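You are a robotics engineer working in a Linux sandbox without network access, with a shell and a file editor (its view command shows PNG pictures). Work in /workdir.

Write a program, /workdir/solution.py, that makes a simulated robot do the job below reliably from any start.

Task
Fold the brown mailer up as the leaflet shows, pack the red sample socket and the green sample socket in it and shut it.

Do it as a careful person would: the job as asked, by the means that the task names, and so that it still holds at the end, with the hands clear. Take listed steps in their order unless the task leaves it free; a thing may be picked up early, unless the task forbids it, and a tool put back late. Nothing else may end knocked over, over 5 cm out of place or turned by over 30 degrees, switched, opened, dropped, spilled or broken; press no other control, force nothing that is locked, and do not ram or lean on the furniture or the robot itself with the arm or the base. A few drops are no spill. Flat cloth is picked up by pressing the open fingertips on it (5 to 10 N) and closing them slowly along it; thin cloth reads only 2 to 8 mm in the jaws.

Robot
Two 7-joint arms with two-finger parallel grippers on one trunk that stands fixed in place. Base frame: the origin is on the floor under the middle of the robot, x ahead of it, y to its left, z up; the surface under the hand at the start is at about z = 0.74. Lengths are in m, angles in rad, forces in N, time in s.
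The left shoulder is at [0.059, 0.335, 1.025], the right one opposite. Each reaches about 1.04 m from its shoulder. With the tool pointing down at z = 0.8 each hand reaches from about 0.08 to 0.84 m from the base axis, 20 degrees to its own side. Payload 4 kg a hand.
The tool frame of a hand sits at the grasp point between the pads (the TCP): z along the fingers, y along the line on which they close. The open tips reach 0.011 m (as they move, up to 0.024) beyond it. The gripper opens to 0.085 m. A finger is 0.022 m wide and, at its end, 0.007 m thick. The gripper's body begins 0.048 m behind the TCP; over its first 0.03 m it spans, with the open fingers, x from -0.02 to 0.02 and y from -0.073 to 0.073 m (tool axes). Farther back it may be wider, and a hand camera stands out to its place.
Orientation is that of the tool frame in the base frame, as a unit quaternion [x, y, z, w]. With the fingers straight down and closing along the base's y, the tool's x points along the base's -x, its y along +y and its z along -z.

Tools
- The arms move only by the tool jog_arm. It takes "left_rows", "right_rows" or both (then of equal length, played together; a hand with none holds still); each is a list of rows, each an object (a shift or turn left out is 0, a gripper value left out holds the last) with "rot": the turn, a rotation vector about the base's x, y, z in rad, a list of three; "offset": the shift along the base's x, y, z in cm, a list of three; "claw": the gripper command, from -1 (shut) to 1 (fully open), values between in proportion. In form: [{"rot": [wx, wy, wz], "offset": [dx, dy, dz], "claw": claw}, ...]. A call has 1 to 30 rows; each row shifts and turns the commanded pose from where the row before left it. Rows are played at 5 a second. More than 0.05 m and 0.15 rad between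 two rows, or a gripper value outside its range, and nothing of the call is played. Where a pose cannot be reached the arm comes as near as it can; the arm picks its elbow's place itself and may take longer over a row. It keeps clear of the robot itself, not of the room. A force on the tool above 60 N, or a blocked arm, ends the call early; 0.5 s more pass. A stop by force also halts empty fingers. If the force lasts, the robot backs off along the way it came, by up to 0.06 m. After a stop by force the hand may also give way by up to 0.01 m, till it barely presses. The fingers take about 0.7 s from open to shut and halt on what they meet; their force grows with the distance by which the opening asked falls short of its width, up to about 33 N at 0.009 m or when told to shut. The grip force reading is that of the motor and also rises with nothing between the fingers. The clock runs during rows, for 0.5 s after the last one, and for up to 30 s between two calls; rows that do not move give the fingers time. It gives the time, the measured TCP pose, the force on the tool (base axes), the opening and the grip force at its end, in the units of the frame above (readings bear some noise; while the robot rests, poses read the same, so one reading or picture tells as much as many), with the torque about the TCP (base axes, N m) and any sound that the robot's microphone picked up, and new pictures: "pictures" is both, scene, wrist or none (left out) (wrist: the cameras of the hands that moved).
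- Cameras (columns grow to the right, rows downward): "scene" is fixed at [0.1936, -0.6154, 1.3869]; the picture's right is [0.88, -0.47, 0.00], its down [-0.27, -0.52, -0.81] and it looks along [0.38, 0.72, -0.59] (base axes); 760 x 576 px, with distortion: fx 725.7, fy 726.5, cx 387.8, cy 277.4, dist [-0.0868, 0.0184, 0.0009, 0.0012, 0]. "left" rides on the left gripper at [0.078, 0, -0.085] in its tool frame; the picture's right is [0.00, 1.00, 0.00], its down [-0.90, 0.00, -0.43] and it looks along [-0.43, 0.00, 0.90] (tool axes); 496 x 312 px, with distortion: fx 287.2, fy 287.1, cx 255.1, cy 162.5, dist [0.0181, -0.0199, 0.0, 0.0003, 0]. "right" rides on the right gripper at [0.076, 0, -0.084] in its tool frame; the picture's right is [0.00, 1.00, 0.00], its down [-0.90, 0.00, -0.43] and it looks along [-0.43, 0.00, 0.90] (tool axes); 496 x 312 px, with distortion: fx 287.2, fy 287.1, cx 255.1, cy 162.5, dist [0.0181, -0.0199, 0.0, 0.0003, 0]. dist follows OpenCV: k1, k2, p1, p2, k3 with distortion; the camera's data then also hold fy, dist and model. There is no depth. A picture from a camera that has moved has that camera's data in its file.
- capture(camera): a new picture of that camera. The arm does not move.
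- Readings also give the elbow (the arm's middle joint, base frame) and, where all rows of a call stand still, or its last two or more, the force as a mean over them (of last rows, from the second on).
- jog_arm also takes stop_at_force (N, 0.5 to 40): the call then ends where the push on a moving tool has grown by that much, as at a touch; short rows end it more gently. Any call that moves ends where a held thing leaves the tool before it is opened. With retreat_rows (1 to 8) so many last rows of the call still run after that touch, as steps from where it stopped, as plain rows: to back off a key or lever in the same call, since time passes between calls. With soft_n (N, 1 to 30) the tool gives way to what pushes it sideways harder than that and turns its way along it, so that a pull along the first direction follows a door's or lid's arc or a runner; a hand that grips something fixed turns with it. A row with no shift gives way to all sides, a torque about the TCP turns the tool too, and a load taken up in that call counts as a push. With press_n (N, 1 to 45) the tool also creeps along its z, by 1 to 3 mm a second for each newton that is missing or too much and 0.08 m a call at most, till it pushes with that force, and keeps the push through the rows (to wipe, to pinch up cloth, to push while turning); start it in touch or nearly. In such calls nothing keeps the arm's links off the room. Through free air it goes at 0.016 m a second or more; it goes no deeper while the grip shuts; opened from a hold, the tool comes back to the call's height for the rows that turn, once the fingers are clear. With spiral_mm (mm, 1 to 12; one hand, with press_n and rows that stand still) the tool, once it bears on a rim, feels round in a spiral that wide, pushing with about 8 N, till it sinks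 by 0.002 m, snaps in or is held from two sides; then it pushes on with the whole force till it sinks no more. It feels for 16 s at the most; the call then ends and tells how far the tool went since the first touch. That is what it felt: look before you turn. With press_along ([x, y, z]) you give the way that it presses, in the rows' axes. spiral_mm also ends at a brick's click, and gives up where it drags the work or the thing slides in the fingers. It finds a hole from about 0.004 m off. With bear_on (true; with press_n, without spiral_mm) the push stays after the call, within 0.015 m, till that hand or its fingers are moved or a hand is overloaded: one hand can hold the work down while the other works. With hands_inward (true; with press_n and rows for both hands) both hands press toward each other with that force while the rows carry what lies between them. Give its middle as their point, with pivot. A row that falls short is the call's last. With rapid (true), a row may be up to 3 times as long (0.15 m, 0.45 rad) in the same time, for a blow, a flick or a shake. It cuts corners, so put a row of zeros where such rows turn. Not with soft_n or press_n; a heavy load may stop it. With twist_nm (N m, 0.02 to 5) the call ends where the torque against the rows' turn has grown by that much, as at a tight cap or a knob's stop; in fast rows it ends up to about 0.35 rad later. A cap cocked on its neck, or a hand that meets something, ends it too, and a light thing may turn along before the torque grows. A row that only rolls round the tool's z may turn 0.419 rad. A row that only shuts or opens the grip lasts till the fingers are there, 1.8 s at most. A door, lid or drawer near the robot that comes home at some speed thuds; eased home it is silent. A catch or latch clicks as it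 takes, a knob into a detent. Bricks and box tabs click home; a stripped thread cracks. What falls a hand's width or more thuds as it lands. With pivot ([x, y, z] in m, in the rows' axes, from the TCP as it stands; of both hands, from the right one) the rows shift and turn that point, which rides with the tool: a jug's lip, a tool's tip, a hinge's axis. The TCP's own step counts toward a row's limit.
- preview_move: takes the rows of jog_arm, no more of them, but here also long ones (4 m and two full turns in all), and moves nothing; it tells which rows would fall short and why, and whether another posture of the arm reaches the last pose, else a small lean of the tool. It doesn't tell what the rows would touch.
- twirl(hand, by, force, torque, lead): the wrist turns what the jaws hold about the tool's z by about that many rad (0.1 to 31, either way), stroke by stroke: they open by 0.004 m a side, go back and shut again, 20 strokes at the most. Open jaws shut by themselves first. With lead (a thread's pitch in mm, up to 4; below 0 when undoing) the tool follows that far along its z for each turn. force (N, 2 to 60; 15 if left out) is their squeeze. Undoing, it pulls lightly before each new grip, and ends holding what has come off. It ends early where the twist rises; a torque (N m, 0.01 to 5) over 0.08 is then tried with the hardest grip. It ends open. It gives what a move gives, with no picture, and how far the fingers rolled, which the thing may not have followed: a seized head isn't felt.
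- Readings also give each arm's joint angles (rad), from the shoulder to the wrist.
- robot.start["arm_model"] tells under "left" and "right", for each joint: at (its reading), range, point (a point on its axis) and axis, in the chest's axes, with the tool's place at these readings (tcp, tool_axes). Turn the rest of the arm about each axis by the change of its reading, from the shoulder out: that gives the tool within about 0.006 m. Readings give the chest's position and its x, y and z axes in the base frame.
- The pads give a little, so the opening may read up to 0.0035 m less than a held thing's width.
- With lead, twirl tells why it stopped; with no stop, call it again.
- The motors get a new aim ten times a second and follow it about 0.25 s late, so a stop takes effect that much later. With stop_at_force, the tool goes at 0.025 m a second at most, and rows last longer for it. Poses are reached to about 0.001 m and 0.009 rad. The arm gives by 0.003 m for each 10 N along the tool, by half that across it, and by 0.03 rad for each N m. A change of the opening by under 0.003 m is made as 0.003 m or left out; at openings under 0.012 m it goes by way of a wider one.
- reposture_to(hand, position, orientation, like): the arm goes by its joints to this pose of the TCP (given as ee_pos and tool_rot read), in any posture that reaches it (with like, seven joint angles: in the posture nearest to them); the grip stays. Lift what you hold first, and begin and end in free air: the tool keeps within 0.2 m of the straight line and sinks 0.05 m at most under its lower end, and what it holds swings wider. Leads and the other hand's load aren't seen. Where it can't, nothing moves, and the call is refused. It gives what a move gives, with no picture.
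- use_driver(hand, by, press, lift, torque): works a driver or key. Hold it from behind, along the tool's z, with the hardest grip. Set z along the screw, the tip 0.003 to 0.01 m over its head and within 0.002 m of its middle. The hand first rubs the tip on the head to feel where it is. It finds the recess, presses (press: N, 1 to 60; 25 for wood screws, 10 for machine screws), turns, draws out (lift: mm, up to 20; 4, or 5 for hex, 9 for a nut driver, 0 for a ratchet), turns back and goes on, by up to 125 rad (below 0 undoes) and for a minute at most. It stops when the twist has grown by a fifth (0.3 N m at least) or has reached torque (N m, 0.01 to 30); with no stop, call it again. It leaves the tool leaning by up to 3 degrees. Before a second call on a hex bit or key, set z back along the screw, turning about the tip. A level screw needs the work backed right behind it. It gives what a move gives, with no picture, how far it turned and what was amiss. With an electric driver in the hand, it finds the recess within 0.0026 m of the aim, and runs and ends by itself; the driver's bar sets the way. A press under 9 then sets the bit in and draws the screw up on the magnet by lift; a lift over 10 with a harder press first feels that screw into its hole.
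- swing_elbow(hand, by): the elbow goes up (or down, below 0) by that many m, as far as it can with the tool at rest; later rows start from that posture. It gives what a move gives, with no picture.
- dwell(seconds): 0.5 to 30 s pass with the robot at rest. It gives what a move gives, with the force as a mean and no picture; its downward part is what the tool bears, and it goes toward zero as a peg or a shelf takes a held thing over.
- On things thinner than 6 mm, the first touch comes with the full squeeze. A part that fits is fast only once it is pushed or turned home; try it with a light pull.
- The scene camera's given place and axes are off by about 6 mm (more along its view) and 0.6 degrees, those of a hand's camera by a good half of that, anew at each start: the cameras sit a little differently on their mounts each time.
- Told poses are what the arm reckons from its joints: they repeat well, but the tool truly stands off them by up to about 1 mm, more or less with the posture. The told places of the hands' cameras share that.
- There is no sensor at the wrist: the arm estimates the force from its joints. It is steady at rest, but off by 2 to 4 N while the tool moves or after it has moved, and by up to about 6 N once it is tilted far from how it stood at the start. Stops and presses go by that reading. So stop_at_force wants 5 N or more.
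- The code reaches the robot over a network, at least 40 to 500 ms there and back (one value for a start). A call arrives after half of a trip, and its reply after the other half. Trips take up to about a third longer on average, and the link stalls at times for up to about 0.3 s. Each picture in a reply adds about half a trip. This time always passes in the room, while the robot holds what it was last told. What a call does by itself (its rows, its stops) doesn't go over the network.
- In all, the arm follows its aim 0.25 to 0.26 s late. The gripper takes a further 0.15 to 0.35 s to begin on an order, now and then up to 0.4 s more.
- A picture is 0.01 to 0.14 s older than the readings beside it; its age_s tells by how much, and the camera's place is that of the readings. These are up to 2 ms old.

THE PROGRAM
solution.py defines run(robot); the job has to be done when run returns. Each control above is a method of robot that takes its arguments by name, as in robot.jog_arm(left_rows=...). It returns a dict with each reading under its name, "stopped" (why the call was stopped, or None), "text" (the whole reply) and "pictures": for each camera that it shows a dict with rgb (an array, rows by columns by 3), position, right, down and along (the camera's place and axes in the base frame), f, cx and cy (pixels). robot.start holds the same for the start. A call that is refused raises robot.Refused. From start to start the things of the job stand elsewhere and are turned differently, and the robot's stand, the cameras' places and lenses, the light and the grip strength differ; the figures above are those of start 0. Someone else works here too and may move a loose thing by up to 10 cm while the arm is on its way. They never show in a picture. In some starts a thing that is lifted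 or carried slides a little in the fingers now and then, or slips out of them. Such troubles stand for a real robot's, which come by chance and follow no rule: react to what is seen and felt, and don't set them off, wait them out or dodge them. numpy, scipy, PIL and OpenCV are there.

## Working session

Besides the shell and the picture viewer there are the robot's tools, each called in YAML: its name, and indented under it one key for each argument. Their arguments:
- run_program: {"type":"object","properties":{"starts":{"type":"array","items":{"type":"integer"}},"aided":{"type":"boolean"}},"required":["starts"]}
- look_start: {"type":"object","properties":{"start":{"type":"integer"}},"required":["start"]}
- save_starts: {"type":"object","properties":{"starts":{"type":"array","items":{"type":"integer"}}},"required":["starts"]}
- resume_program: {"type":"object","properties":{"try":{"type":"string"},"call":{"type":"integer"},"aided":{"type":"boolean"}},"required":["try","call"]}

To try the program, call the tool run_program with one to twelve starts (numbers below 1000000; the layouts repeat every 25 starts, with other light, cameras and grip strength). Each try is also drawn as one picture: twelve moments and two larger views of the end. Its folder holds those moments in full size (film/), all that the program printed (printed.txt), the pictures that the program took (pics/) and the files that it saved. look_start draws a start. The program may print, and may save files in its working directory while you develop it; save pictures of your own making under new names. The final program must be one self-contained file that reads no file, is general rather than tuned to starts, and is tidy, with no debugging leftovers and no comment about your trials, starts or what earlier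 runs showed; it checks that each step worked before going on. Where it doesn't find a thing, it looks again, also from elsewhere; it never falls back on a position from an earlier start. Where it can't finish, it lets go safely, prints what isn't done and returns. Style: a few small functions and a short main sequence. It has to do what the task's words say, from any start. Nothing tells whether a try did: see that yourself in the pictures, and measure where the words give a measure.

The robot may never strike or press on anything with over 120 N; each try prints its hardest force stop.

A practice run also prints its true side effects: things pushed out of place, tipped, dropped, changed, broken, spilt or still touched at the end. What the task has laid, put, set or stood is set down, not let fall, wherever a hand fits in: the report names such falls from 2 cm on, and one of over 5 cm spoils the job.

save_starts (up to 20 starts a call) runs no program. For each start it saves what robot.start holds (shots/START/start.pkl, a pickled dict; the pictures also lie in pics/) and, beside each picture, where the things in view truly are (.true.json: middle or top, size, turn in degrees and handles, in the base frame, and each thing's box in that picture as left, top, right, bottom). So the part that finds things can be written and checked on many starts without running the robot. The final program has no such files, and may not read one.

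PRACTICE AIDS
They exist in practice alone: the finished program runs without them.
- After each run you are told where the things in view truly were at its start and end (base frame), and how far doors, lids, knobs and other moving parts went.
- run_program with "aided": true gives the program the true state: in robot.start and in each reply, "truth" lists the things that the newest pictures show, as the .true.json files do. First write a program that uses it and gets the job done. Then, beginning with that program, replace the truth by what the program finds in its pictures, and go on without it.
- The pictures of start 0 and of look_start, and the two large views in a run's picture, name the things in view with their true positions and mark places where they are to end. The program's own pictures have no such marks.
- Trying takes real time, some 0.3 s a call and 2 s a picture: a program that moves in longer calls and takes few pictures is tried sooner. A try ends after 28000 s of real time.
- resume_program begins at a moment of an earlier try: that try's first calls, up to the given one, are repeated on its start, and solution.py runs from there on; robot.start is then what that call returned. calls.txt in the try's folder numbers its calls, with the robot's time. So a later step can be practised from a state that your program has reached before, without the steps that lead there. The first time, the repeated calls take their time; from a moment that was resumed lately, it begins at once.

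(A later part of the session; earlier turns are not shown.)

```bash
cd /workdir; ls runs | tail -15; cmp solution.py solution_clean1.py && echo same; ls runs/068_start310; ls runs/068_start310/pics | tail -40; cat runs/068_start310/printed.txt
```

```text
065_start201
066_start201
067_start201
068_start300
068_start301
068_start302
068_start303
068_start304
068_start305
068_start306
068_start307
068_start308
068_start309
068_start310
068_start311
same
calls.txt
film
film.png
pics
printed.txt
solution.py
401_left.json
401_left.png
402_right.json
402_right.png
405_left.json
405_left.png
406_right.json
406_right.png
421_left.json
421_left.png
422_right.json
422_right.png
425_left.json
425_left.png
426_right.json
426_right.png
440_left.json
440_left.png
441_right.json
441_right.png
444_left.json
444_left.png
445_right.json
445_right.png
462_left.json
462_left.png
463_right.json
463_right.png
465_left.json
465_left.png
466_right.json
466_right.png
479_left.json
479_left.png
480_right.json
480_right.png
483_left.json
483_left.png
484_right.json
484_right.png
A step broke off: stopped in row 19 (left hand): the held thing left the tool; the commanded pose is now the measured one
The mailer is folded, packed and shut.
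```

```bash
cd /workdir; sed -n 1,420p solution.py
```

```text
"""Folds the brown mailer as its leaflet shows, packs the red and the green sample socket in it and shuts it.

Lengths are in mm and angles in degrees. The mailer's frame has its origin on the table under the middle of the
mailer's floor, x toward the lid and y to the left. After each step the hands' cameras look at the mailer, and a
model of its panels is fitted to the pictures to tell where it lies and how far each crease is folded.
"""
from contextlib import suppress

import cv2
import numpy as np
from scipy.ndimage import binary_fill_holes
from scipy.spatial.transform import Rotation

LEFT, RIGHT = 1, -1
NAME = {LEFT: "left", RIGHT: "right"}
FIELDS = ("x", "y", "z", "turn", "lean_x", "lean_y", "gap")
OPEN = 85.0
TABLE = 740.0
X, Y, Z = np.eye(3)
SHOULDER = np.array([59.0, 335.0, 1025.0])
POSTURE = np.array([-5, 24, -48, 84, 20, 70, 145])


# ---------------------------------------------------------------- moving


class Failed(Exception):
    """A step did not work."""


def sin(degrees):
    return np.sin(np.radians(degrees))


def cos(degrees):
    return np.cos(np.radians(degrees))


def spin(degrees):
    return Rotation.from_euler("z", degrees, degrees=True)


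def attitude(turn, lean_x, lean_y):
    """Fingers down, the camera's side turned from x, the wrist leaning toward x and y."""
    lean = Rotation.from_rotvec([-lean_y, lean_x, 0], degrees=True)
    return lean * spin(turn) * Rotation.from_quat([1, 0, 0, 0])


def finger_length(gap):
    """How far the fingertips stand beyond the TCP at this opening."""
    return np.sqrt(57.5 ** 2 - (gap / 2 - 5.5) ** 2) - 33


def at(x=None, y=None, z=None, turn=None, lean_x=None, lean_y=None, gap=None, step=42):
    """A waypoint of the fingertips; what is left out stays. step is mm a row."""
    return np.array([x, y, z, turn, lean_x, lean_y, gap, step], float)


def against(point, normal, turn, lean_x, lean_y, gap=0, step=12):
    """The waypoint at which the fingertips' corner touches a face at this point."""
    axes = attitude(turn, lean_x, lean_y).as_matrix()[:, :2]
    facing = np.asarray(normal, float) @ axes
    tip = point + axes @ (np.clip(3 * facing, -1, 1) * [11, gap / 2 + 6.6])
    return at(*tip, turn, lean_x, lean_y, gap, step)


class Hands:
    """Moves both hands in the mailer's frame, with y counted toward each hand's own side."""

    def __init__(self, robot):
        self.robot = robot
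        self.state = dict(robot.start)
        self.origin = np.array([400.0, 0.0, TABLE])
        self.yaw = 0.0
        self.heard = ""
        self.gap = {side: self.opening(side) for side in NAME}
        self.goal = {side: self.measured(side) for side in NAME}
        self.aim = dict(self.goal)
        self.heading = {side: -side * 180.0 for side in NAME}

    @property
    def place(self):
        """The mailer's x, y and yaw."""
        return np.r_[self.origin[:2], self.yaw]

    @place.setter
    def place(self, place):
        self.origin[:2], self.yaw = place[:2], place[2]

    def measured(self, side):
        return (np.array(self.state[NAME[side] + "_ee_pos"]) * 1000,
                Rotation.from_quat(self.state[NAME[side] + "_tool_rot"]))

    def opening(self, side):
        return self.state[NAME[side] + "_opening"] * 1000

    def force(self, side):
        return spin(-self.yaw).apply(self.state[NAME[side] + "_ft_force"]) * [1, side, 1]

    def local(self, point, side=LEFT):
        """A point of the base frame in the mailer's frame."""
        return spin(-self.yaw).apply(point - self.origin) * [1, side, 1]

    def span(self, side, x, y):
        """How far a place on the mailer lies from a shoulder, seen from above."""
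        return np.linalg.norm((self.local(SHOULDER * [1, side, 1], side) - [x, y, 0])[:2])

    def to_base(self, side, pose):
        x, y, z, turn, lean_x, lean_y, gap = pose
        tool = spin(self.yaw) * attitude(side * turn, lean_x, side * lean_y)
        tip = self.origin + spin(self.yaw).apply([x, side * y, z])
        return tip - tool.apply([0, 0, finger_length(gap)]), tool

    def from_base(self, side, tcp, tool, gap):
        tip = self.local(tcp + tool.apply([0, 0, finger_length(gap)]), side)
        tool = spin(-self.yaw) * tool
        up = tool.apply([0, 0, -1])
        lean_x, lean_y = np.degrees(up[:2] / np.sinc(np.arccos(np.clip(up[2], -1, 1)) / np.pi))
        turn = (attitude(0, lean_x, lean_y).inv() * tool).as_rotvec(degrees=True)[2]
        last = self.heading[side] - self.yaw
        turn = last + (-turn - last + 180) % 360 - 180
        return np.array([*tip, side * turn, lean_x, side * lean_y, gap])

    def tip(self, side):
        return self.from_base(side, *self.measured(side), self.opening(side))

    def within_reach(self, side, pose):
        """Leans the hand as far as it takes to keep the wrist at a distance that the arm can span."""
        pose = pose.copy()
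        for _ in range(40):
            tcp, tool = self.to_base(side, pose)
            arm = tcp - tool.apply([0, 0, 310]) - SHOULDER * [1, side, 1]
            span = np.linalg.norm(arm)
            if 265 < span < 715:
                break
            outward = spin(-self.yaw).apply(arm)[:2] * [1, side] / np.linalg.norm(arm[:2])
            pose[4:6] += outward * np.sign(500 - span)
        return pose

    def rows(self, side, path):
        pose = self.from_base(side, *self.goal[side], self.gap[side])
        tcp, tool = self.aim[side]
        rows = []
        for waypoint in path:
            goal = self.within_reach(side, np.where(np.isnan(waypoint[:7]), pose, waypoint[:7]))
            change = goal - pose
            swing = np.linalg.norm(change[4:6]) + abs(change[3])
            count = int(np.ceil(max(np.linalg.norm(change[:3]) / waypoint[7], swing / 7.5, abs(change[6]) / 20, 1)))
            for i in range(1, count + 1):
                next_tcp, next_tool = self.to_base(side, pose + change * i / count)
                rows.append({"offset": list((next_tcp - tcp) / 10),
                             "rot": list((next_tool * tool.inv()).as_rotvec()),
                             "claw": float(np.clip((pose[6] + change[6] * i / count) / OPEN * 2 - 1, -1, 1))})
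                tcp, tool = next_tcp, next_tool
            pose = goal
        self.aim[side] = self.goal[side] = tcp, tool
        self.gap[side] = pose[6]
        self.heading[side] = side * pose[3] + self.yaw
        return rows

    def note(self, reply):
        self.state.update(reply)
        self.heard += reply["text"]

    def move(self, paths, carrying=False, **options):
        """Plays each hand's waypoints together; tells whether a touch that was asked for ended the move."""
        rows = {side: self.rows(side, path) for side, path in paths.items()}
        count = max(map(len, rows.values()))
        for first in range(0, count, 30):
            batch = {NAME[side] + "_rows": (own + [{}] * count)[first:min(first + 30, count)]
                     for side, own in rows.items()}
            self.note(self.robot.jog_arm(**batch, **options))
            stopped = self.state["stopped"]
            if stopped or "out of reach" in self.state["text"]:
                self.settle(*NAME)
                if stopped and "left the tool" in stopped and not carrying:
                    return self.move({side: self.remainder(side, path) for side, path in paths.items()}, **options)
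                if stopped and options:
                    return True
                raise Failed(stopped or "a hand cannot reach its place")
        for side in paths:
            if self.tip(side)[2] > 100 and np.linalg.norm(self.force(side)) < 7:
                self.aim[side] = self.measured(side)
        return False

    def remainder(self, side, path):
        """The waypoints that still lie ahead of a hand that was stopped on its way."""
        places = [self.tip(side)[:3]]
        for waypoint in path:
            places.append(np.where(np.isnan(waypoint[:3]), places[-1], waypoint[:3]))
        return path[np.argmin(np.linalg.norm(places[1:] - places[0], axis=1)):]

    def back_off(self):
        """Loosens the grip of the hands that are down at the work and draws them back along their fingers."""
        self.settle(*NAME)
        low = [side for side in NAME if self.tip(side)[2] < 215]
        for side in low:
            self.grip(side, min(self.opening(side) + 16, OPEN))
        for side in low:
            tip = self.tip(side)
            back = attitude(*tip[3:6]).apply([0, 0, -1])
            with suppress(Failed):
                self.move({side: [at(*tip[:3] + 110 * back, step=20)]})
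        self.ready()

    def grip(self, side, gap):
        """Opens or shuts the fingers where they are and tells their opening once they have stopped."""
        self.gap[side] = gap
        for _ in range(3):
            before = self.opening(side)
            self.note(self.robot.jog_arm(**{NAME[side] + "_rows": [{"claw": gap / OPEN * 2 - 1}]}))
            if self.state["stopped"]:
                self.settle(*NAME)
            if self.opening(side) > gap - 4 and (before < gap or self.opening(side) < before - 2):
                break
        return self.opening(side)

    def bear_down(self, side, force):
        """Deepens a hand's press until it bears on the work with this force."""
        for _ in range(4):
            missing = force - self.force(side)[2]
            if missing < 4:
                return
            depth = self.from_base(side, *self.goal[side], self.gap[side])[2]
            self.move({side: [at(z=depth - min(missing / 2.4, 9), step=6)]})
        if self.force(side)[2] < force / 2:
            raise Failed("the hand found nothing to press on")

    def ready(self):
        """Brings an arm whose joints have wound up back to its usual posture, high above the work."""
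        for side in sorted(NAME, key=lambda side: -side * self.aim[side][0][1]):
            usual = np.r_[POSTURE[:6], -25 - side * self.heading[side]]
            if np.abs(np.degrees(self.state[NAME[side] + "_joint angles"]) - usual).max() > 50:
                with suppress(Failed):
                    self.move({side: [at(z=340)]})
                self.note(self.robot.reposture_to(hand=NAME[side], position=[0.45, side * 0.24, 1.11],
                                                  orientation=[0, 1, 0, 0], like=list(np.radians(POSTURE))))
                self.heading[side] = -side * 180.0
                self.settle(side)
                if self.tip(side)[1] < 150:
                    with suppress(Failed):
                        self.move({side: [at(-10, 190, turn=-150)]})

    def raise_elbow(self, side):
        """Swings an elbow that has sunk back up, to keep the arm off the table."""
        sunk = 1.25 - self.state[NAME[side] + "_elbow"][2]
        if sunk > 0.05:
            self.note(self.robot.swing_elbow(hand=NAME[side], by=sunk))

    def settle(self, *sides):
        """Takes the measured pose of hands that are free as their aim."""
        for side in sides:
            self.aim[side] = self.goal[side] = self.measured(side)

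    def wait(self, seconds):
        self.note(self.robot.dwell(seconds=seconds))


# ---------------------------------------------------------------- seeing


def prism(outline, low, high):
    """Points all along the two rims of an upright prism."""
    corners = np.array(outline, float)
    rim = np.vstack([np.linspace(a, b, int(np.linalg.norm(b - a) / 6) + 1, endpoint=False)
                     for a, b in zip(corners, np.roll(corners, -1, axis=0))])
    return np.vstack([np.c_[rim, np.full(len(rim), z)] for z in (low, high)])


def rectangle(x0, x1, y0, y1):
    return [(x0, y0), (x1, y0), (x1, y1), (x0, y1)]


def mailer_panels():
    """For each panel of the flat mailer: its parent, a point on its crease, the crease's axis and its outline."""
    tuck = [(228, 77.5), (270, 77.5), (284, 71.6), (290, 57.5)]
    ear = [(57.5, 90), (120.5, 90), (119, 114), (105, 139.5), (57.5, 139.5)]
    wing = [(126, 82), (127, 91), (137, 114), (152, 132), (170, 142), (200, 142), (221, 82)]
    panels = {"front": ("floor", (-54, 0), Y, rectangle(-123, -54, -90, 90)),
              "back": ("floor", (54, 0), -Y, rectangle(54, 123, -90, 90)),
              "lid": ("back", (123, 0), -Y, rectangle(123, 228, -82, 82)),
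              "flap": ("lid", (228, 0), -Y, tuck + [(x, -y) for x, y in tuck[::-1]])}
    for side in NAME:
        for name, parent, crease, outline in (
                ("front ear", "front", 90, [(-x, y) for x, y in ear]), ("back ear", "back", 90, ear),
                ("wing", "lid", 82, wing), ("outer", "floor", 93.3, rectangle(-55, 55, 93.3, 162.3)),
                ("top", ("outer", side), 162.3, rectangle(-51, 51, 162.3, 169.1)),
                ("inner", ("top", side), 169.1, rectangle(-49, 49, 169.1, 237.3))):
            panels[name, side] = (parent, (0, side * crease), side * X, [(x, side * y) for x, y in outline])
    return panels


class Mailer:
    """The mailer's shape. Its values are x, y and yaw, then the angle of each crease."""

    panels = mailer_panels()
    points = {name: prism(panel[3], 0, 3) for name, panel in panels.items()}
    floor = prism(rectangle(-54, 54, -93.3, 93.3), 0, 3)
    index = {name: 3 + i for i, name in enumerate(panels)}

    def solids(self, values):
        frames = {"floor": (spin(values[2]).as_matrix(), np.array([*values[:2], TABLE]))}
        solids = [self.floor @ frames["floor"][0].T + frames["floor"][1]]
        for (name, (parent, crease, axis, _)), angle in zip(self.panels.items(), values[3:]):
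            turn, shift = frames[parent]
            folded = turn @ cv2.Rodrigues(axis * np.radians(angle))[0]
            frames[name] = folded, shift + (turn - folded) @ [*crease, 1.5]
            solids.append(self.points[name] @ folded.T + frames[name][1])
        return solids


class Rigid:
    """A shape of convex parts that stands on the table. Its values are x, y and yaw."""

    def __init__(self, *parts):
        self.parts = parts

    def solids(self, values):
        return [spin(values[2]).apply(part) + [*values[:2], TABLE] for part in self.parts]


SOCKET_TOP = Rigid(prism([(24, 21), (21, 24), (-21, 24), (-24, 21), (-24, -21), (-21, -24), (21, -24), (24, -21)], 39.5, 45),
                   prism([(1.5 + 21 * cos(a), 21 * sin(a)) for a in range(0, 360, 20)], 45, 53.5),
                   prism(rectangle(15, 26.5, -10.5, 10.5), 45, 53))
FALLEN_SOCKET = Rigid(prism(rectangle(-27, 27, -24, 24), 2, 49))


class View:
    """A picture from a hand's camera, free of distortion, with the fingers left out."""

    def __init__(self, side, picture, tcp, tool, gap):
        self.side = side
        self.position = np.array(picture["position"]) * 1000
        self.axes = np.array([picture["right"], picture["down"], picture["along"]])
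        self.lens = np.array([[picture["f"], 0, picture["cx"]], [0, picture["fy"], picture["cy"]], [0, 0, 1]])
        rgb = cv2.undistort(np.ascontiguousarray(picture["rgb"]), self.lens, np.array(picture["dist"], float))
        red, green, blue = np.log(cv2.GaussianBlur(rgb.astype(np.float32), (0, 0), 0.7) + 2).transpose(2, 0, 1)
        self.warmth = red - blue
        self.tints = {"red": red - green - 0.8 * np.abs(green - blue), "green": np.minimum(green - red, green - blue + 0.3)}
        tip = finger_length(gap)
        fingers = [tcp + tool.apply(np.vstack([prism(rectangle(-15, 15, gap / 2 - 5, gap / 2 + 15), tip - 40, tip + 4),
                                               prism(rectangle(-20, 20, gap / 2 - 5, 70), -50, -45)]) * [1, way, 1])
                   for way in (1, -1)]
        self.clear = np.pad(self.draw(fingers, np.zeros(6))[3:-3, 3:-3] == 0, 3)
        hue = cv2.GaussianBlur(red - green - 0.35 * self.warmth, (0, 0), 1.2)
        gaudy = (np.abs(hue - np.median(hue[self.clear])) > 0.1).astype(np.uint8)
        self.plain = self.clear & (cv2.dilate(gaudy, np.ones((3, 3))) == 0)

    def project(self, points, mount):
        """mount is how far the camera sits off its told place (mm) and axes (degrees)."""
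        local = ((points - self.position) @ self.axes.T - mount[:3]) @ cv2.Rodrigues(np.radians(mount[3:]))[0]
        return local[:, :2] / np.maximum(local[:, 2:], 10) * self.lens.diagonal()[:2] + self.lens[:2, 2]

    def on_level(self, column, row, z, mount):
        """The point at this height that a pixel shows, and its depth."""
        ray = cv2.Rodrigues(np.radians(mount[3:]))[0] @ np.linalg.solve(self.lens, [column, row, 1]) @ self.axes
        eye = self.position + mount[:3] @ self.axes
        depth = (z - eye[2]) / ray[2]
        return eye + depth * ray, depth

    def draw(self, solids, mount, scale=1):
        """The silhouette of convex solids."""
        mask = np.zeros([round(size * scale) for size in self.warmth.shape], np.uint8)
        pixels = (((self.project(np.vstack(solids), mount) + 0.5) * scale - 0.5) * 8).astype(np.int32)
        for outline in np.split(pixels, np.cumsum([len(solid) for solid in solids])[:-1]):
            cv2.fillConvexPoly(mask, cv2.convexHull(outline), 1, shift=3)
        return mask


def sample(image, points):
    points = points.astype(np.float32).reshape(len(points), -1, 2)
    return cv2.remap(image.astype(np.float32), points[..., 0], points[..., 1], cv2.INTER_LINEAR)


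class Fit:
    """Matches a shape's silhouette to where some views show its colour.

    colour(view, mask) gives an image from 0 (not that colour) to 1 and the pixels that count."""

    def __init__(self, shape, views, colour, mounts):
        self.shape, self.views, self.colour, self.mounts = shape, views, colour, mounts

    def masks(self, values, scale=1):
        solids = self.shape.solids(values)
        return [view.draw(solids, self.mounts[view.side], scale) for view in self.views]

    def best(self, candidates, near=None, scale=0.25):
        """The candidate whose silhouettes correlate best with the colour; near stays unless one is clearly better."""
        targets = []
        for view, mask in zip(self.views, self.masks(near) if near is not None else [None] * len(self.views)):
            tone, valid = (cv2.resize(np.float32(image), None, fx=scale, fy=scale, interpolation=cv2.INTER_AREA)
                           for image in self.colour(view, mask))
            targets.append((valid > 0.5, tone[valid > 0.5] - tone[valid > 0.5].mean()))

        def score(values):
            shown = [(mask[valid], tone) for mask, (valid, tone) in zip(self.masks(values, scale), targets)]
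            spread = sum(mask.sum() * (1 - mask.mean()) for mask, _ in shown)
            return sum(tone @ mask for mask, tone in shown) / np.sqrt(spread + 1)

        best = max(candidates, key=score)
        return near if near is not None and score(best) < 1.002 * score(near) else best

    def edges(self, view, solids, reach):
        """The points that lie on the silhouette, their normals, and by how many pixels the colour reaches beyond them."""
        mount = self.mounts[view.side]
        mask = cv2.morphologyEx(view.draw(solids, mount, 2), cv2.MORPH_CLOSE, np.ones((5, 5)))
        mask = cv2.resize(np.float32(mask), view.warmth.shape[::-1], interpolation=cv2.INTER_AREA)
        tone, valid = self.colour(view, mask > 0.5)
        soft = cv2.GaussianBlur(mask, (0, 0), 1.5)
        pixels = view.project(np.vstack(solids), mount)
        normals = -np.hstack([sample(slope, pixels) for slope in np.gradient(soft)[::-1]])
        steep = np.linalg.norm(normals, axis=1)
        chosen = np.flatnonzero((steep > 0.15) & (sample(soft, pixels)[:, 0] < 0.72) & (sample(valid, pixels)[:, 0] > 0.9))
        normals = normals[chosen] / steep[chosen, None]
        across = pixels[chosen, None] + np.arange(-reach, reach + 1)[:, None] * normals[:, None]
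        return chosen, normals, sample((tone - mask) * valid, across).sum(axis=1) if len(chosen) else np.zeros(0)

    def refine(self, values, spread, calibrate=False, reaches=(20, 20, 14, 14, 9, 9, 6, 6, 4, 4, 4)):
        """Gauss-Newton on the edges. spread tells how far each value may be off; calibrate also fits the cameras' mounts."""
        free = np.flatnonzero(spread)
```

```bash
cd /workdir; sed -n 1080,1211p solution.py; ls runs/068_start310/film; grep -n "capture" runs/068_start310/calls.txt | cut -c1-100 | tail -50
```

```text
    lean = max(lean_x * cos(turn) + lean_y * sin(turn), 4)
    beside = at(-5, 215, step=30)
    hands.grip(side, 36)
    try:
        carry(hands, side, [at()])
        carry(hands, side, [at(z=45, step=10), at(z=CARRY_Z, step=30)])
        if x > 50 or y > 85:
            carry(hands, side, [at(y=max(y, 215), step=30), beside])
        if not by_hinge:
            carry(hands, side, [at(turn=-180, lean_x=-lean, lean_y=0), at(0, side * slot * SLOT_Y, step=30), at(z=110)])
        if by_hinge or carry(hands, side, [at(z=GRIP_Z + 22)], stop_at_force=10):
            carry(hands, side, [at(z=CARRY_Z, step=20), beside])
    finally:
        if holding(hands, side):
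            hands.move({side: [at(z=GRIP_Z - 12, step=4)]}, carrying=True, stop_at_force=8)
            hands.grip(side, hands.opening(side) + 10)
        eyes.left_at[colour] = hands.measured(side)[0]
    hands.move({side: [at(z=CARRY_Z, step=20)]})


# ---------------------------------------------------------------- the job


def attempt(hands, eyes, step, expected, done=None, tries=5):
    """Takes a step and looks at the result, until it has worked. step is told how often it has been tried."""
    for tried in range(tries):
        try:
            hands.ready()
            step(tried)
        except (Failed, hands.robot.Refused) as trouble:
            print("A step broke off:", trouble)
            hands.back_off()
        folded = eyes.check(expected)
        if done() if done else folded:
            return
    raise Failed(f"{tries} tries did not do it")


def farther_hand(hands, x, y):
    return max(NAME, key=lambda side: hands.span(side, x, y))


def find_sockets(eyes):
    return [eyes.find_socket(colour) for colour in COLOURS]


def shift(hands, eyes, mover, place):
    """Brings the mailer to a handier place, if it isn't there. The work goes on wherever it ends."""
    def there():
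        return np.all(np.abs(hands.place - place) < [7, 7, 2.9])

    with suppress(Failed):
        if not there():
            attempt(hands, eyes, lambda tried: mover(hands, farther_hand(hands, -54, 10), place), {}, there)


def find_things(hands, eyes):
    hands.ready()
    eyes.find_mailer()
    shift(hands, eyes, drag_flat, flat_place(find_sockets(eyes), hands.place))


def fold_front(hands, eyes):
    side = farther_hand(hands, -134, 25)
    attempt(hands, eyes, lambda tried: fold_front_wall(hands, side, eyes.angles["front"], 2 * tried), {"front": 86},
            lambda: eyes.angles["front"] > 81)


def fold_back(hands, eyes):
    sockets = find_sockets(eyes)
    side = min(NAME, key=lambda side: root_trouble(sockets, side, hands.place))
    attempt(hands, eyes, lambda tried: raise_back_wall(hands, side, 2 * tried), {"back": 42})
    attempt(hands, eyes, lambda tried: crease_back_wall(hands, side, 3 * tried), {"back": 86},
            lambda: eyes.angles["back"] > 83)


def fold_all_ears(hands, eyes):
    shift(hands, eyes, slide_box, best_place(find_sockets(eyes), hands.place))
    for side in NAME:
        attempt(hands, eyes, lambda tried: fold_ears(hands, side), {("front ear", side): 84, ("back ear", side): 84})


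def fold_sides(hands, eyes):
    for side in (RIGHT, LEFT):
        attempt(hands, eyes, lambda tried: raise_side_wall(hands, side, 2 * tried), {("outer", side): 39})
    for side in NAME:
        upright = ["front", "back"] + [(name, side) for name in ("outer", "top", "inner", "front ear", "back ear")]
        hands.heard = ""
        attempt(hands, eyes, lambda tried: lock_side_wall(hands, side, eyes.angles), dict.fromkeys(upright, 88),
                lambda: hands.heard.count("click") >= 2 and eyes.angles["outer", side] > 80)


def pack_sockets(hands, eyes):
    def half(colour):
        """The half of the box that a socket is in, or 0."""
        x, y, _ = hands.local(eyes.find_socket(colour))
        return np.sign(y) * (abs(x) < 40 and 18 < abs(y) < 70)

    red, green = (hands.local(socket) for socket in find_sockets(eyes))
    attempt(hands, eyes, lambda tried: pack_socket(hands, eyes, "red", LEFT if red[1] > green[1] else RIGHT), {},
            lambda: half("red"), tries=8)
    free = -half("red")
    attempt(hands, eyes, lambda tried: pack_socket(hands, eyes, "green", free), {}, lambda: half("green") == free, tries=8)


def shut_mailer(hands, eyes):
    x, y, _ = hands.origin
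    if abs(hands.yaw) > 8 or x < 410 or abs(y) > 100:
        shift(hands, eyes, slide_box, np.r_[max(x, 420), np.clip(y, -95, 95), 0])
    attempt(hands, eyes, lambda tried: fold_flap(hands, LEFT if hands.origin[1] < 0 else RIGHT), {"flap": 46})
    for side in NAME:
        attempt(hands, eyes, lambda tried: fold_wing(hands, side), {("wing", side): 95})
    attempt(hands, eyes, lambda tried: shut_lid(hands, RIGHT), {"lid": 91, "flap": 88}, lambda: eyes.angles["lid"] > 84)


STAGES = {"finding the mailer": find_things, "the front wall": fold_front, "the back wall": fold_back,
          "the ears": fold_all_ears, "the side walls": fold_sides, "packing the sockets": pack_sockets,
          "shutting the lid": shut_mailer}


def run(robot):
    hands = Hands(robot)
    eyes = Eyes(hands)
    for number, stage in enumerate(STAGES.values()):
        try:
            stage(hands, eyes)
        except (Failed, robot.Refused) as trouble:
            with suppress(Failed, robot.Refused):
                hands.back_off()
            print(f"Stopped: {trouble}. Not done: {', '.join(list(STAGES)[number:])}.")
            return
    print("The mailer is folded, packed and shut.")
00_0s.png
01_59s.png
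02_86s.png
03_132s.png
04_197s.png
05_287s.png
06_361s.png
07_500s.png
08_695s.png
09_909s.png
10_1014s.png
11_1129s.png
275:275 726.4 s capture
278:278 736.0 s capture
279:279 736.6 s capture
282:282 741.7 s capture
283:283 742.3 s capture
286:286 748.0 s capture
298:298 781.2 s capture
299:299 781.9 s capture
301:301 788.6 s capture
302:302 789.3 s capture
304:304 797.0 s capture
305:305 797.6 s capture
308:308 806.9 s capture
309:309 807.5 s capture
312:312 817.0 s capture
313:313 817.7 s capture
316:316 823.3 s capture
317:317 823.9 s capture
320:320 829.7 s capture
321:321 830.4 s capture
324:324 839.6 s capture
325:325 840.3 s capture
328:328 849.7 s capture
329:329 850.4 s capture
332:332 856.1 s capture
333:333 856.8 s capture
336:336 863.7 s capture
338:338 868.8 s capture
340:340 871.2 s capture
342:342 874.7 s capture
353:353 902.0 s capture
354:354 902.6 s capture
356:356 909.3 s capture
357:357 910.0 s capture
372:372 954.1 s capture
373:373 954.7 s capture
375:375 961.5 s capture
376:376 962.2 s capture
390:390 1007.3 s capture
391:391 1008.0 s capture
393:393 1014.7 s capture
394:394 1015.4 s capture
410:410 1070.3 s capture
411:411 1071.0 s capture
413:413 1077.9 s capture
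414:414 1078.5 s capture
427:427 1120.2 s capture
428:428 1120.8 s capture
430:430 1127.6 s capture
431:431 1128.2 s capture
```

View /workdir/runs/068_start310/film.png

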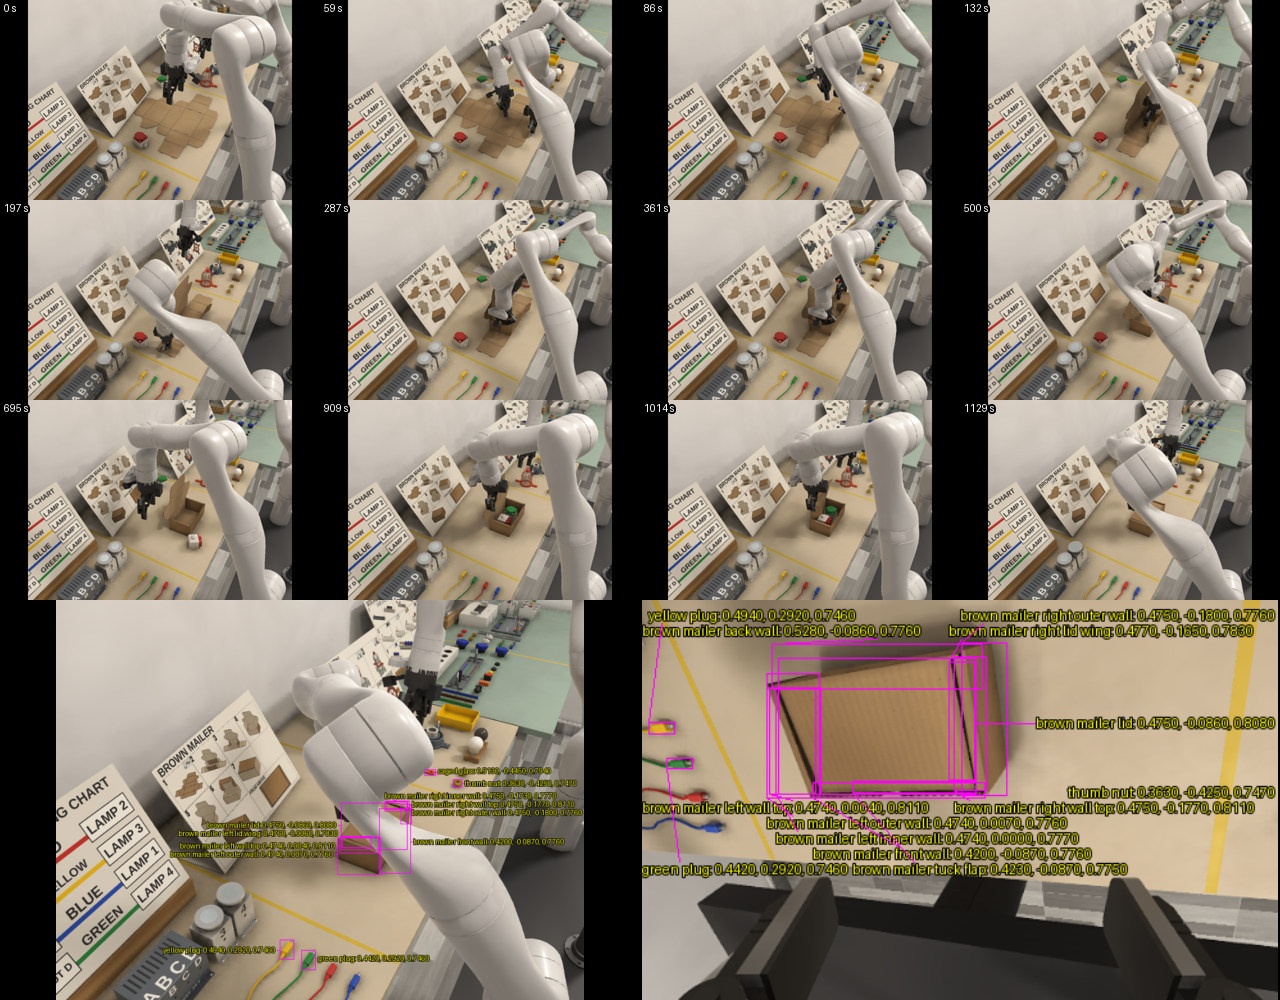

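```bash
cd /workdir; cat > dev/sheet.py <<'EOF'
import sys, glob, os, cv2, numpy as np
dirs = sorted(glob.glob(f"runs/{sys.argv[1]}_start*"))
tiles = []
for d in dirs:
    pics = sorted(glob.glob(d + "/pics/*_left.png") + glob.glob(d + "/pics/*_right.png"), key=lambda p: int(os.path.basename(p).split("_")[0]))
    # the last picture which shows both colours well
    best = None
    for p in pics[-24:]:
        im = cv2.imread(p).astype(float)
        b, g, r = np.log(im + 2).transpose(2, 0, 1)
        red = ((r - g) > 0.75) & (abs(g - b) < 0.35)
        green = ((g - r) > 0.3) & (g - b > 0.1)
        red[:, :90] = red[:, -90:] = 0; green[:, :90] = green[:, -90:] = 0
        s = min(red.sum(), green.sum())
        if s > 250: best = p
    pair = []
    for p in (best or pics[-12], pics[-1]):
        im = cv2.resize(cv2.imread(p), (372, 234), interpolation=cv2.INTER_AREA)
        cv2.putText(im, d.split("start")[1] + " " + os.path.basename(p)[:-4], (4, 16), 0, 0.55, (255, 0, 255), 2)
        pair.append(im)
    tiles.append(np.hstack(pair))
while len(tiles) % 2: tiles.append(np.zeros_like(tiles[0]))
cv2.imwrite(sys.argv[2], np.vstack([np.hstack(tiles[i:i + 2]) for i in range(0, len(tiles), 2)]))
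EOF
python3 dev/sheet.py 068 v/sheet068.png
```

```text
(no output)
```

View /workdir/v/sheet068.png

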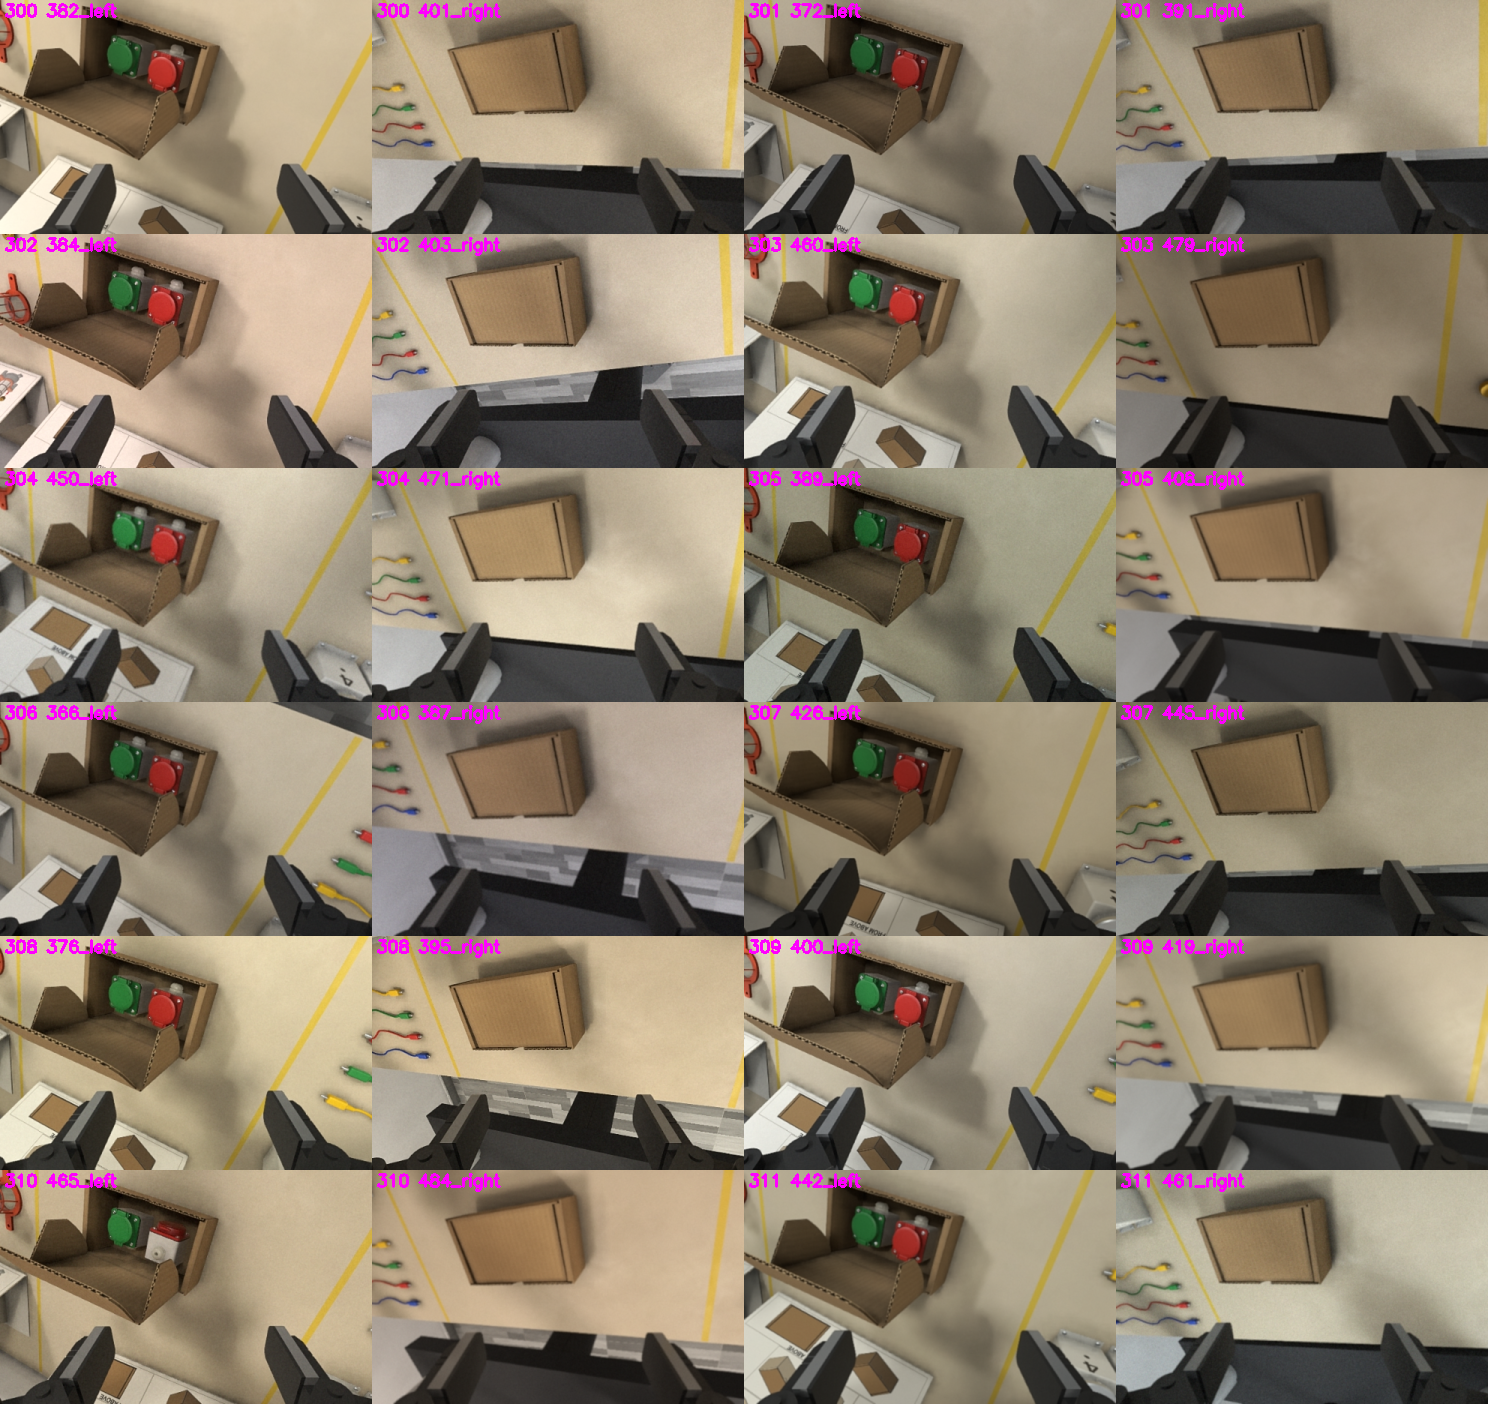

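run_program:
  starts: [312,313,314,315,316,317,318,319,320,321,322,323]

```text
start 312: the program ran to its end; ended at 870 s after 338 calls; force stops 0; side effects: none; picture: runs/069_start312/film.png
truly, at the start (base frame, m): brown mailer middle [0.447, 0.081, 0.741], turned -98.0 degrees; red sample socket middle [0.568, 0.309, 0.768], turned 43.0 degrees; brown mailer inside top [0.451, 0.08, 0.743], turned -98.0 degrees; green sample socket middle [0.655, -0.175, 0.768], turned 30.0 degrees; socket lid middle [0.653, -0.172, 0.794], turned to -0.0 degrees (shut 0.0, open 115.0); brown mailer right back ear middle [0.516, -0.045, 0.741], turned to 0.0 degrees (shut 90.0, open 0.0); brown mailer right inner wall middle [0.417, -0.12, 0.741], turned to 0.0 degrees (shut 90.0, open 0.0); brown mailer right wall top middle [0.423, -0.083, 0.741], turned to 0.0 degrees (shut 90.0, open 0.0); brown mailer right lid wing middle [0.604, -0.051, 0.741], turned to 0.0 degrees (shut 90.0, open 0.0); brown mailer right outer wall middle [0.428, -0.046, 0.741], turned to -0.0 degrees (shut 90.0, open 0.0); caged glass middle [0.563, -0.345, 0.794], turned 0.0 degrees; brown mailer back wall middle [0.534, 0.068, 0.741], turned to -0.0 degrees (shut 90.0, open 0.0); thumb nut middle [0.413, -0.325, 0.747], turned -90.0 degrees; brown mailer lid middle [0.62, 0.055, 0.741], turned to -0.0 degrees (shut 90.0, open 0.0); brown mailer right front ear middle [0.344, -0.019, 0.741], turned to -0.0 degrees (shut 90.0, open 0.0); brown mailer left front ear middle [0.377, 0.206, 0.741], turned to -0.0 degrees (shut 90.0, open 0.0)
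truly, at the end (base frame, m): brown mailer right wall top middle [0.436, -0.008, 0.811], turned to 87.5 degrees (shut 90.0, open 0.0); brown mailer left wall top middle [0.466, 0.17, 0.81], turned to 92.3 degrees (shut 90.0, open 0.0); brown mailer right lid wing middle [0.439, 0.002, 0.783], turned to 93.8 degrees (shut 90.0, open 0.0); brown mailer left lid wing middle [0.466, 0.16, 0.783], turned to 94.2 degrees (shut 90.0, open 0.0); brown mailer right outer wall middle [0.436, -0.011, 0.776], turned to 89.6 degrees (shut 90.0, open 0.0); brown mailer right inner wall middle [0.437, -0.004, 0.777], turned to 91.9 degrees (shut 90.0, open 0.0); brown mailer left outer wall middle [0.467, 0.173, 0.776], turned to 89.6 degrees (shut 90.0, open 0.0); brown mailer left inner wall middle [0.466, 0.166, 0.776], turned to 87.1 degrees (shut 90.0, open 0.0); brown mailer lid middle [0.452, 0.081, 0.808], turned to 91.4 degrees (shut 90.0, open 0.0); brown mailer front wall middle [0.398, 0.09, 0.776], turned to 89.3 degrees (shut 90.0, open 0.0); brown mailer tuck flap middle [0.401, 0.09, 0.775], turned to 88.2 degrees (shut 90.0, open 0.0); brown mailer back wall middle [0.504, 0.072, 0.776], turned to 91.1 degrees (shut 90.0, open 0.0); green plug middle [0.492, 0.392, 0.746], turned 90.0 degrees; red plug middle [0.44, 0.392, 0.746], turned 90.0 degrees; yellow plug middle [0.544, 0.392, 0.746], turned 90.0 degrees; blue plug middle [0.388, 0.392, 0.746], turned 90.0 degrees
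truly, parts that move: socket lid turns from 0 (shut) to 115 (open) degrees: -0 at the start, -0 to -0 on the way, -0 at the end; brown mailer right back ear turns from 90 (shut) to 0 (open) degrees: 0 at the start, -27.8 to 147.4 on the way, 89.5 at the end; brown mailer right inner wall turns from 90 (shut) to 0 (open) degrees: 0 at the start, 0 to 111 on the way, 91.9 at the end; brown mailer right wall top turns from 90 (shut) to 0 (open) degrees: 0 at the start, -0.7 to 98.1 on the way, 87.5 at the end; brown mailer right lid wing turns from 90 (shut) to 0 (open) degrees: 0 at the start, -1.2 to 168.6 on the way, 93.8 at the end; brown mailer right outer wall turns from 90 (shut) to 0 (open) degrees: -0 at the start, -0.1 to 90.4 on the way, 89.6 at the end; brown mailer back wall turns from 90 (shut) to 0 (open) degrees: -0 at the start, -0 to 148.3 on the way, 91.1 at the end; brown mailer lid turns from 90 (shut) to 0 (open) degrees: -0 at the start, -14.5 to 91.4 on the way, 91.4 at the end
The mailer is folded, packed and shut.

start 313: the program ran to its end; ended at 863 s after 354 calls; force stops 0; side effects: none; picture: runs/069_start313/film.png
truly, at the start (base frame, m): brown mailer middle [0.484, -0.017, 0.741], turned -120.0 degrees; red sample socket middle [0.67, 0.194, 0.768], turned -81.0 degrees; brown mailer inside top [0.488, -0.019, 0.743], turned -120.0 degrees; green sample socket middle [0.592, -0.279, 0.768], turned 131.0 degrees; socket lid middle [0.589, -0.282, 0.794], turned to -0.0 degrees (shut 0.0, open 115.0); caged glass middle [0.513, -0.395, 0.794], turned 0.0 degrees; socket lid middle [0.674, 0.195, 0.794], turned to -0.0 degrees (shut 0.0, open 115.0); brown mailer right back ear middle [0.503, -0.159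, 0.741], turned to 0.0 degrees (shut 90.0, open 0.0); brown mailer left wall top middle [0.567, 0.127, 0.741], turned to 0.0 degrees (shut 90.0, open 0.0); brown mailer left outer wall middle [0.548, 0.094, 0.741], turned to -0.0 degrees (shut 90.0, open 0.0); brown mailer left front ear middle [0.466, 0.125, 0.741], turned to -0.0 degrees (shut 90.0, open 0.0); brown mailer left inner wall middle [0.586, 0.159, 0.741], turned to 0.0 degrees (shut 90.0, open 0.0); brown mailer right lid wing middle [0.582, -0.198, 0.741], turned to 0.0 degrees (shut 90.0, open 0.0); brown mailer right inner wall middle [0.383, -0.193, 0.741], turned to 0.0 degrees (shut 90.0, open 0.0); brown mailer right wall top middle [0.401, -0.16, 0.741], turned to 0.0 degrees (shut 90.0, open 0.0); brown mailer right outer wall middle [0.42, -0.128, 0.741], turned to -0.0 degrees (shut 90.0, open 0.0)
truly, at the end (base frame, m): brown mailer left wall top middle [0.506, 0.069, 0.811], turned to 86.1 degrees (shut 90.0, open 0.0); brown mailer right wall top middle [0.489, -0.111, 0.81], turned to 91.8 degrees (shut 90.0, open 0.0); brown mailer left lid wing middle [0.506, 0.058, 0.783], turned to 95.8 degrees (shut 90.0, open 0.0); brown mailer right lid wing middle [0.492, -0.1, 0.783], turned to 95.9 degrees (shut 90.0, open 0.0); brown mailer left outer wall middle [0.506, 0.072, 0.776], turned to 89.6 degrees (shut 90.0, open 0.0); brown mailer right outer wall middle [0.489, -0.114, 0.776], turned to 89.6 degrees (shut 90.0, open 0.0); brown mailer left inner wall middle [0.505, 0.065, 0.777], turned to 93.3 degrees (shut 90.0, open 0.0); brown mailer right inner wall middle [0.49, -0.107, 0.776], turned to 87.6 degrees (shut 90.0, open 0.0); brown mailer lid middle [0.498, -0.021, 0.808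], turned to 91.4 degrees (shut 90.0, open 0.0); brown mailer front wall middle [0.443, -0.016, 0.776], turned to 89.3 degrees (shut 90.0, open 0.0); brown mailer tuck flap middle [0.446, -0.016, 0.775], turned to 88.2 degrees (shut 90.0, open 0.0); brown mailer back wall middle [0.551, -0.026, 0.776], turned to 91.1 degrees (shut 90.0, open 0.0); caged glass middle [0.513, -0.395, 0.794], turned 0.0 degrees; yellow plug middle [0.494, 0.342, 0.746], turned 90.0 degrees; green plug middle [0.442, 0.342, 0.746], turned 90.0 degrees; thumb nut middle [0.363, -0.375, 0.747], turned -90.0 degrees
truly, parts that move: socket lid turns from 0 (shut) to 115 (open) degrees: -0 at the start, -0 to -0 on the way, -0 at the end; socket lid turns from 0 (shut) to 115 (open) degrees: -0 at the start, -0 to -0 on the way, -0 at the end; brown mailer right back ear turns from 90 (shut) to 0 (open) degrees: 0 at the start, -27.8 to 146.8 on the way, 89.5 at the end; brown mailer left wall top turns from 90 (shut) to 0 (open) degrees: 0 at the start, -0.7 to 95.1 on the way, 86.1 at the end; brown mailer left outer wall turns from 90 (shut) to 0 (open) degrees: -0 at the start, -0 to 90.4 on the way, 89.6 at the end; brown mailer left front ear turns from 90 (shut) to 0 (open) degrees: -0 at the start, -27.9 to 143.3 on the way, 89.5 at the end; brown mailer left inner wall turns from 90 (shut) to 0 (open) degrees: 0 at the start, -0.1 to 110.6 on the way, 93.3 at the end; brown mailer right lid wing turns from 90 (shut) to 0 (open) degrees: 0 at the start, -1.1 to 172 on the way, 95.9 at the end
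The mailer is folded, packed and shut.

start 314: the program ran to its end; ended at 940 s after 372 calls; force stops 0; side effects: none; picture: runs/069_start314/film.png
truly, at the start (base frame, m): brown mailer middle [0.432, 0.062, 0.741], turned -118.0 degrees; red sample socket middle [0.755, 0.141, 0.768], turned 104.0 degrees; brown mailer inside top [0.435, 0.06, 0.743], turned -118.0 degrees; green sample socket middle [0.616, -0.241, 0.768], turned -99.0 degrees; brown mailer left inner wall middle [0.528, 0.241, 0.741], turned to 0.0 degrees (shut 90.0, open 0.0); yellow plug middle [0.494, 0.342, 0.746], turned 90.0 degrees; brown mailer left wall top middle [0.511, 0.208, 0.741], turned to 0.0 degrees (shut 90.0, open 0.0); green plug middle [0.442, 0.342, 0.746], turned 90.0 degrees; brown mailer left outer wall middle [0.493, 0.175, 0.741], turned to -0.0 degrees (shut 90.0, open 0.0); red plug middle [0.39, 0.342, 0.746], turned 90.0 degrees; brown mailer left back ear middle [0.562, 0.121, 0.741], turned to 0.0 degrees (shut 90.0, open 0.0); brown mailer left front ear middle [0.409, 0.204, 0.741], turned to -0.0 degrees (shut 90.0, open 0.0); socket lid middle [0.751, 0.14, 0.794], turned to -0.0 degrees (shut 0.0, open 115.0); brown mailer right back ear middle [0.454, -0.079, 0.741], turned to 0.0 degrees (shut 90.0, open 0.0); blue plug middle [0.338, 0.342, 0.746], turned 90.0 degrees; brown mailer right lid wing middle [0.534, -0.116, 0.741], turned to 0.0 degrees (shut 90.0, open 0.0)
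truly, at the end (base frame, m): brown mailer right wall top middle [0.433, -0.03, 0.811], turned to 89.2 degrees (shut 90.0, open 0.0); brown mailer left wall top middle [0.437, 0.15, 0.81], turned to 91.8 degrees (shut 90.0, open 0.0); brown mailer right lid wing middle [0.435, -0.02, 0.783], turned to 94.4 degrees (shut 90.0, open 0.0); brown mailer left lid wing middle [0.439, 0.14, 0.783], turned to 94.7 degrees (shut 90.0, open 0.0); brown mailer right outer wall middle [0.433, -0.034, 0.776], turned to 89.6 degrees (shut 90.0, open 0.0); brown mailer left outer wall middle [0.438, 0.153, 0.776], turned to 89.6 degrees (shut 90.0, open 0.0); brown mailer right inner wall middle [0.433, -0.027, 0.777], turned to 90.2 degrees (shut 90.0, open 0.0); brown mailer left inner wall middle [0.437, 0.146, 0.776], turned to 87.6 degrees (shut 90.0, open 0.0); brown mailer lid middle [0.436, 0.06, 0.808], turned to 91.4 degrees (shut 90.0, open 0.0); brown mailer front wall middle [0.381, 0.061, 0.776], turned to 89.3 degrees (shut 90.0, open 0.0); brown mailer tuck flap middle [0.384, 0.061, 0.775], turned to 88.2 degrees (shut 90.0, open 0.0); brown mailer back wall middle [0.489, 0.059, 0.776], turned to 91.1 degrees (shut 90.0, open 0.0); green plug middle [0.442, 0.344, 0.746], turned 90.0 degrees; red plug middle [0.39, 0.342, 0.746], turned 90.0 degrees; yellow plug middle [0.494, 0.342, 0.746], turned 90.0 degrees; blue plug middle [0.338, 0.342, 0.746], turned 90.0 degrees
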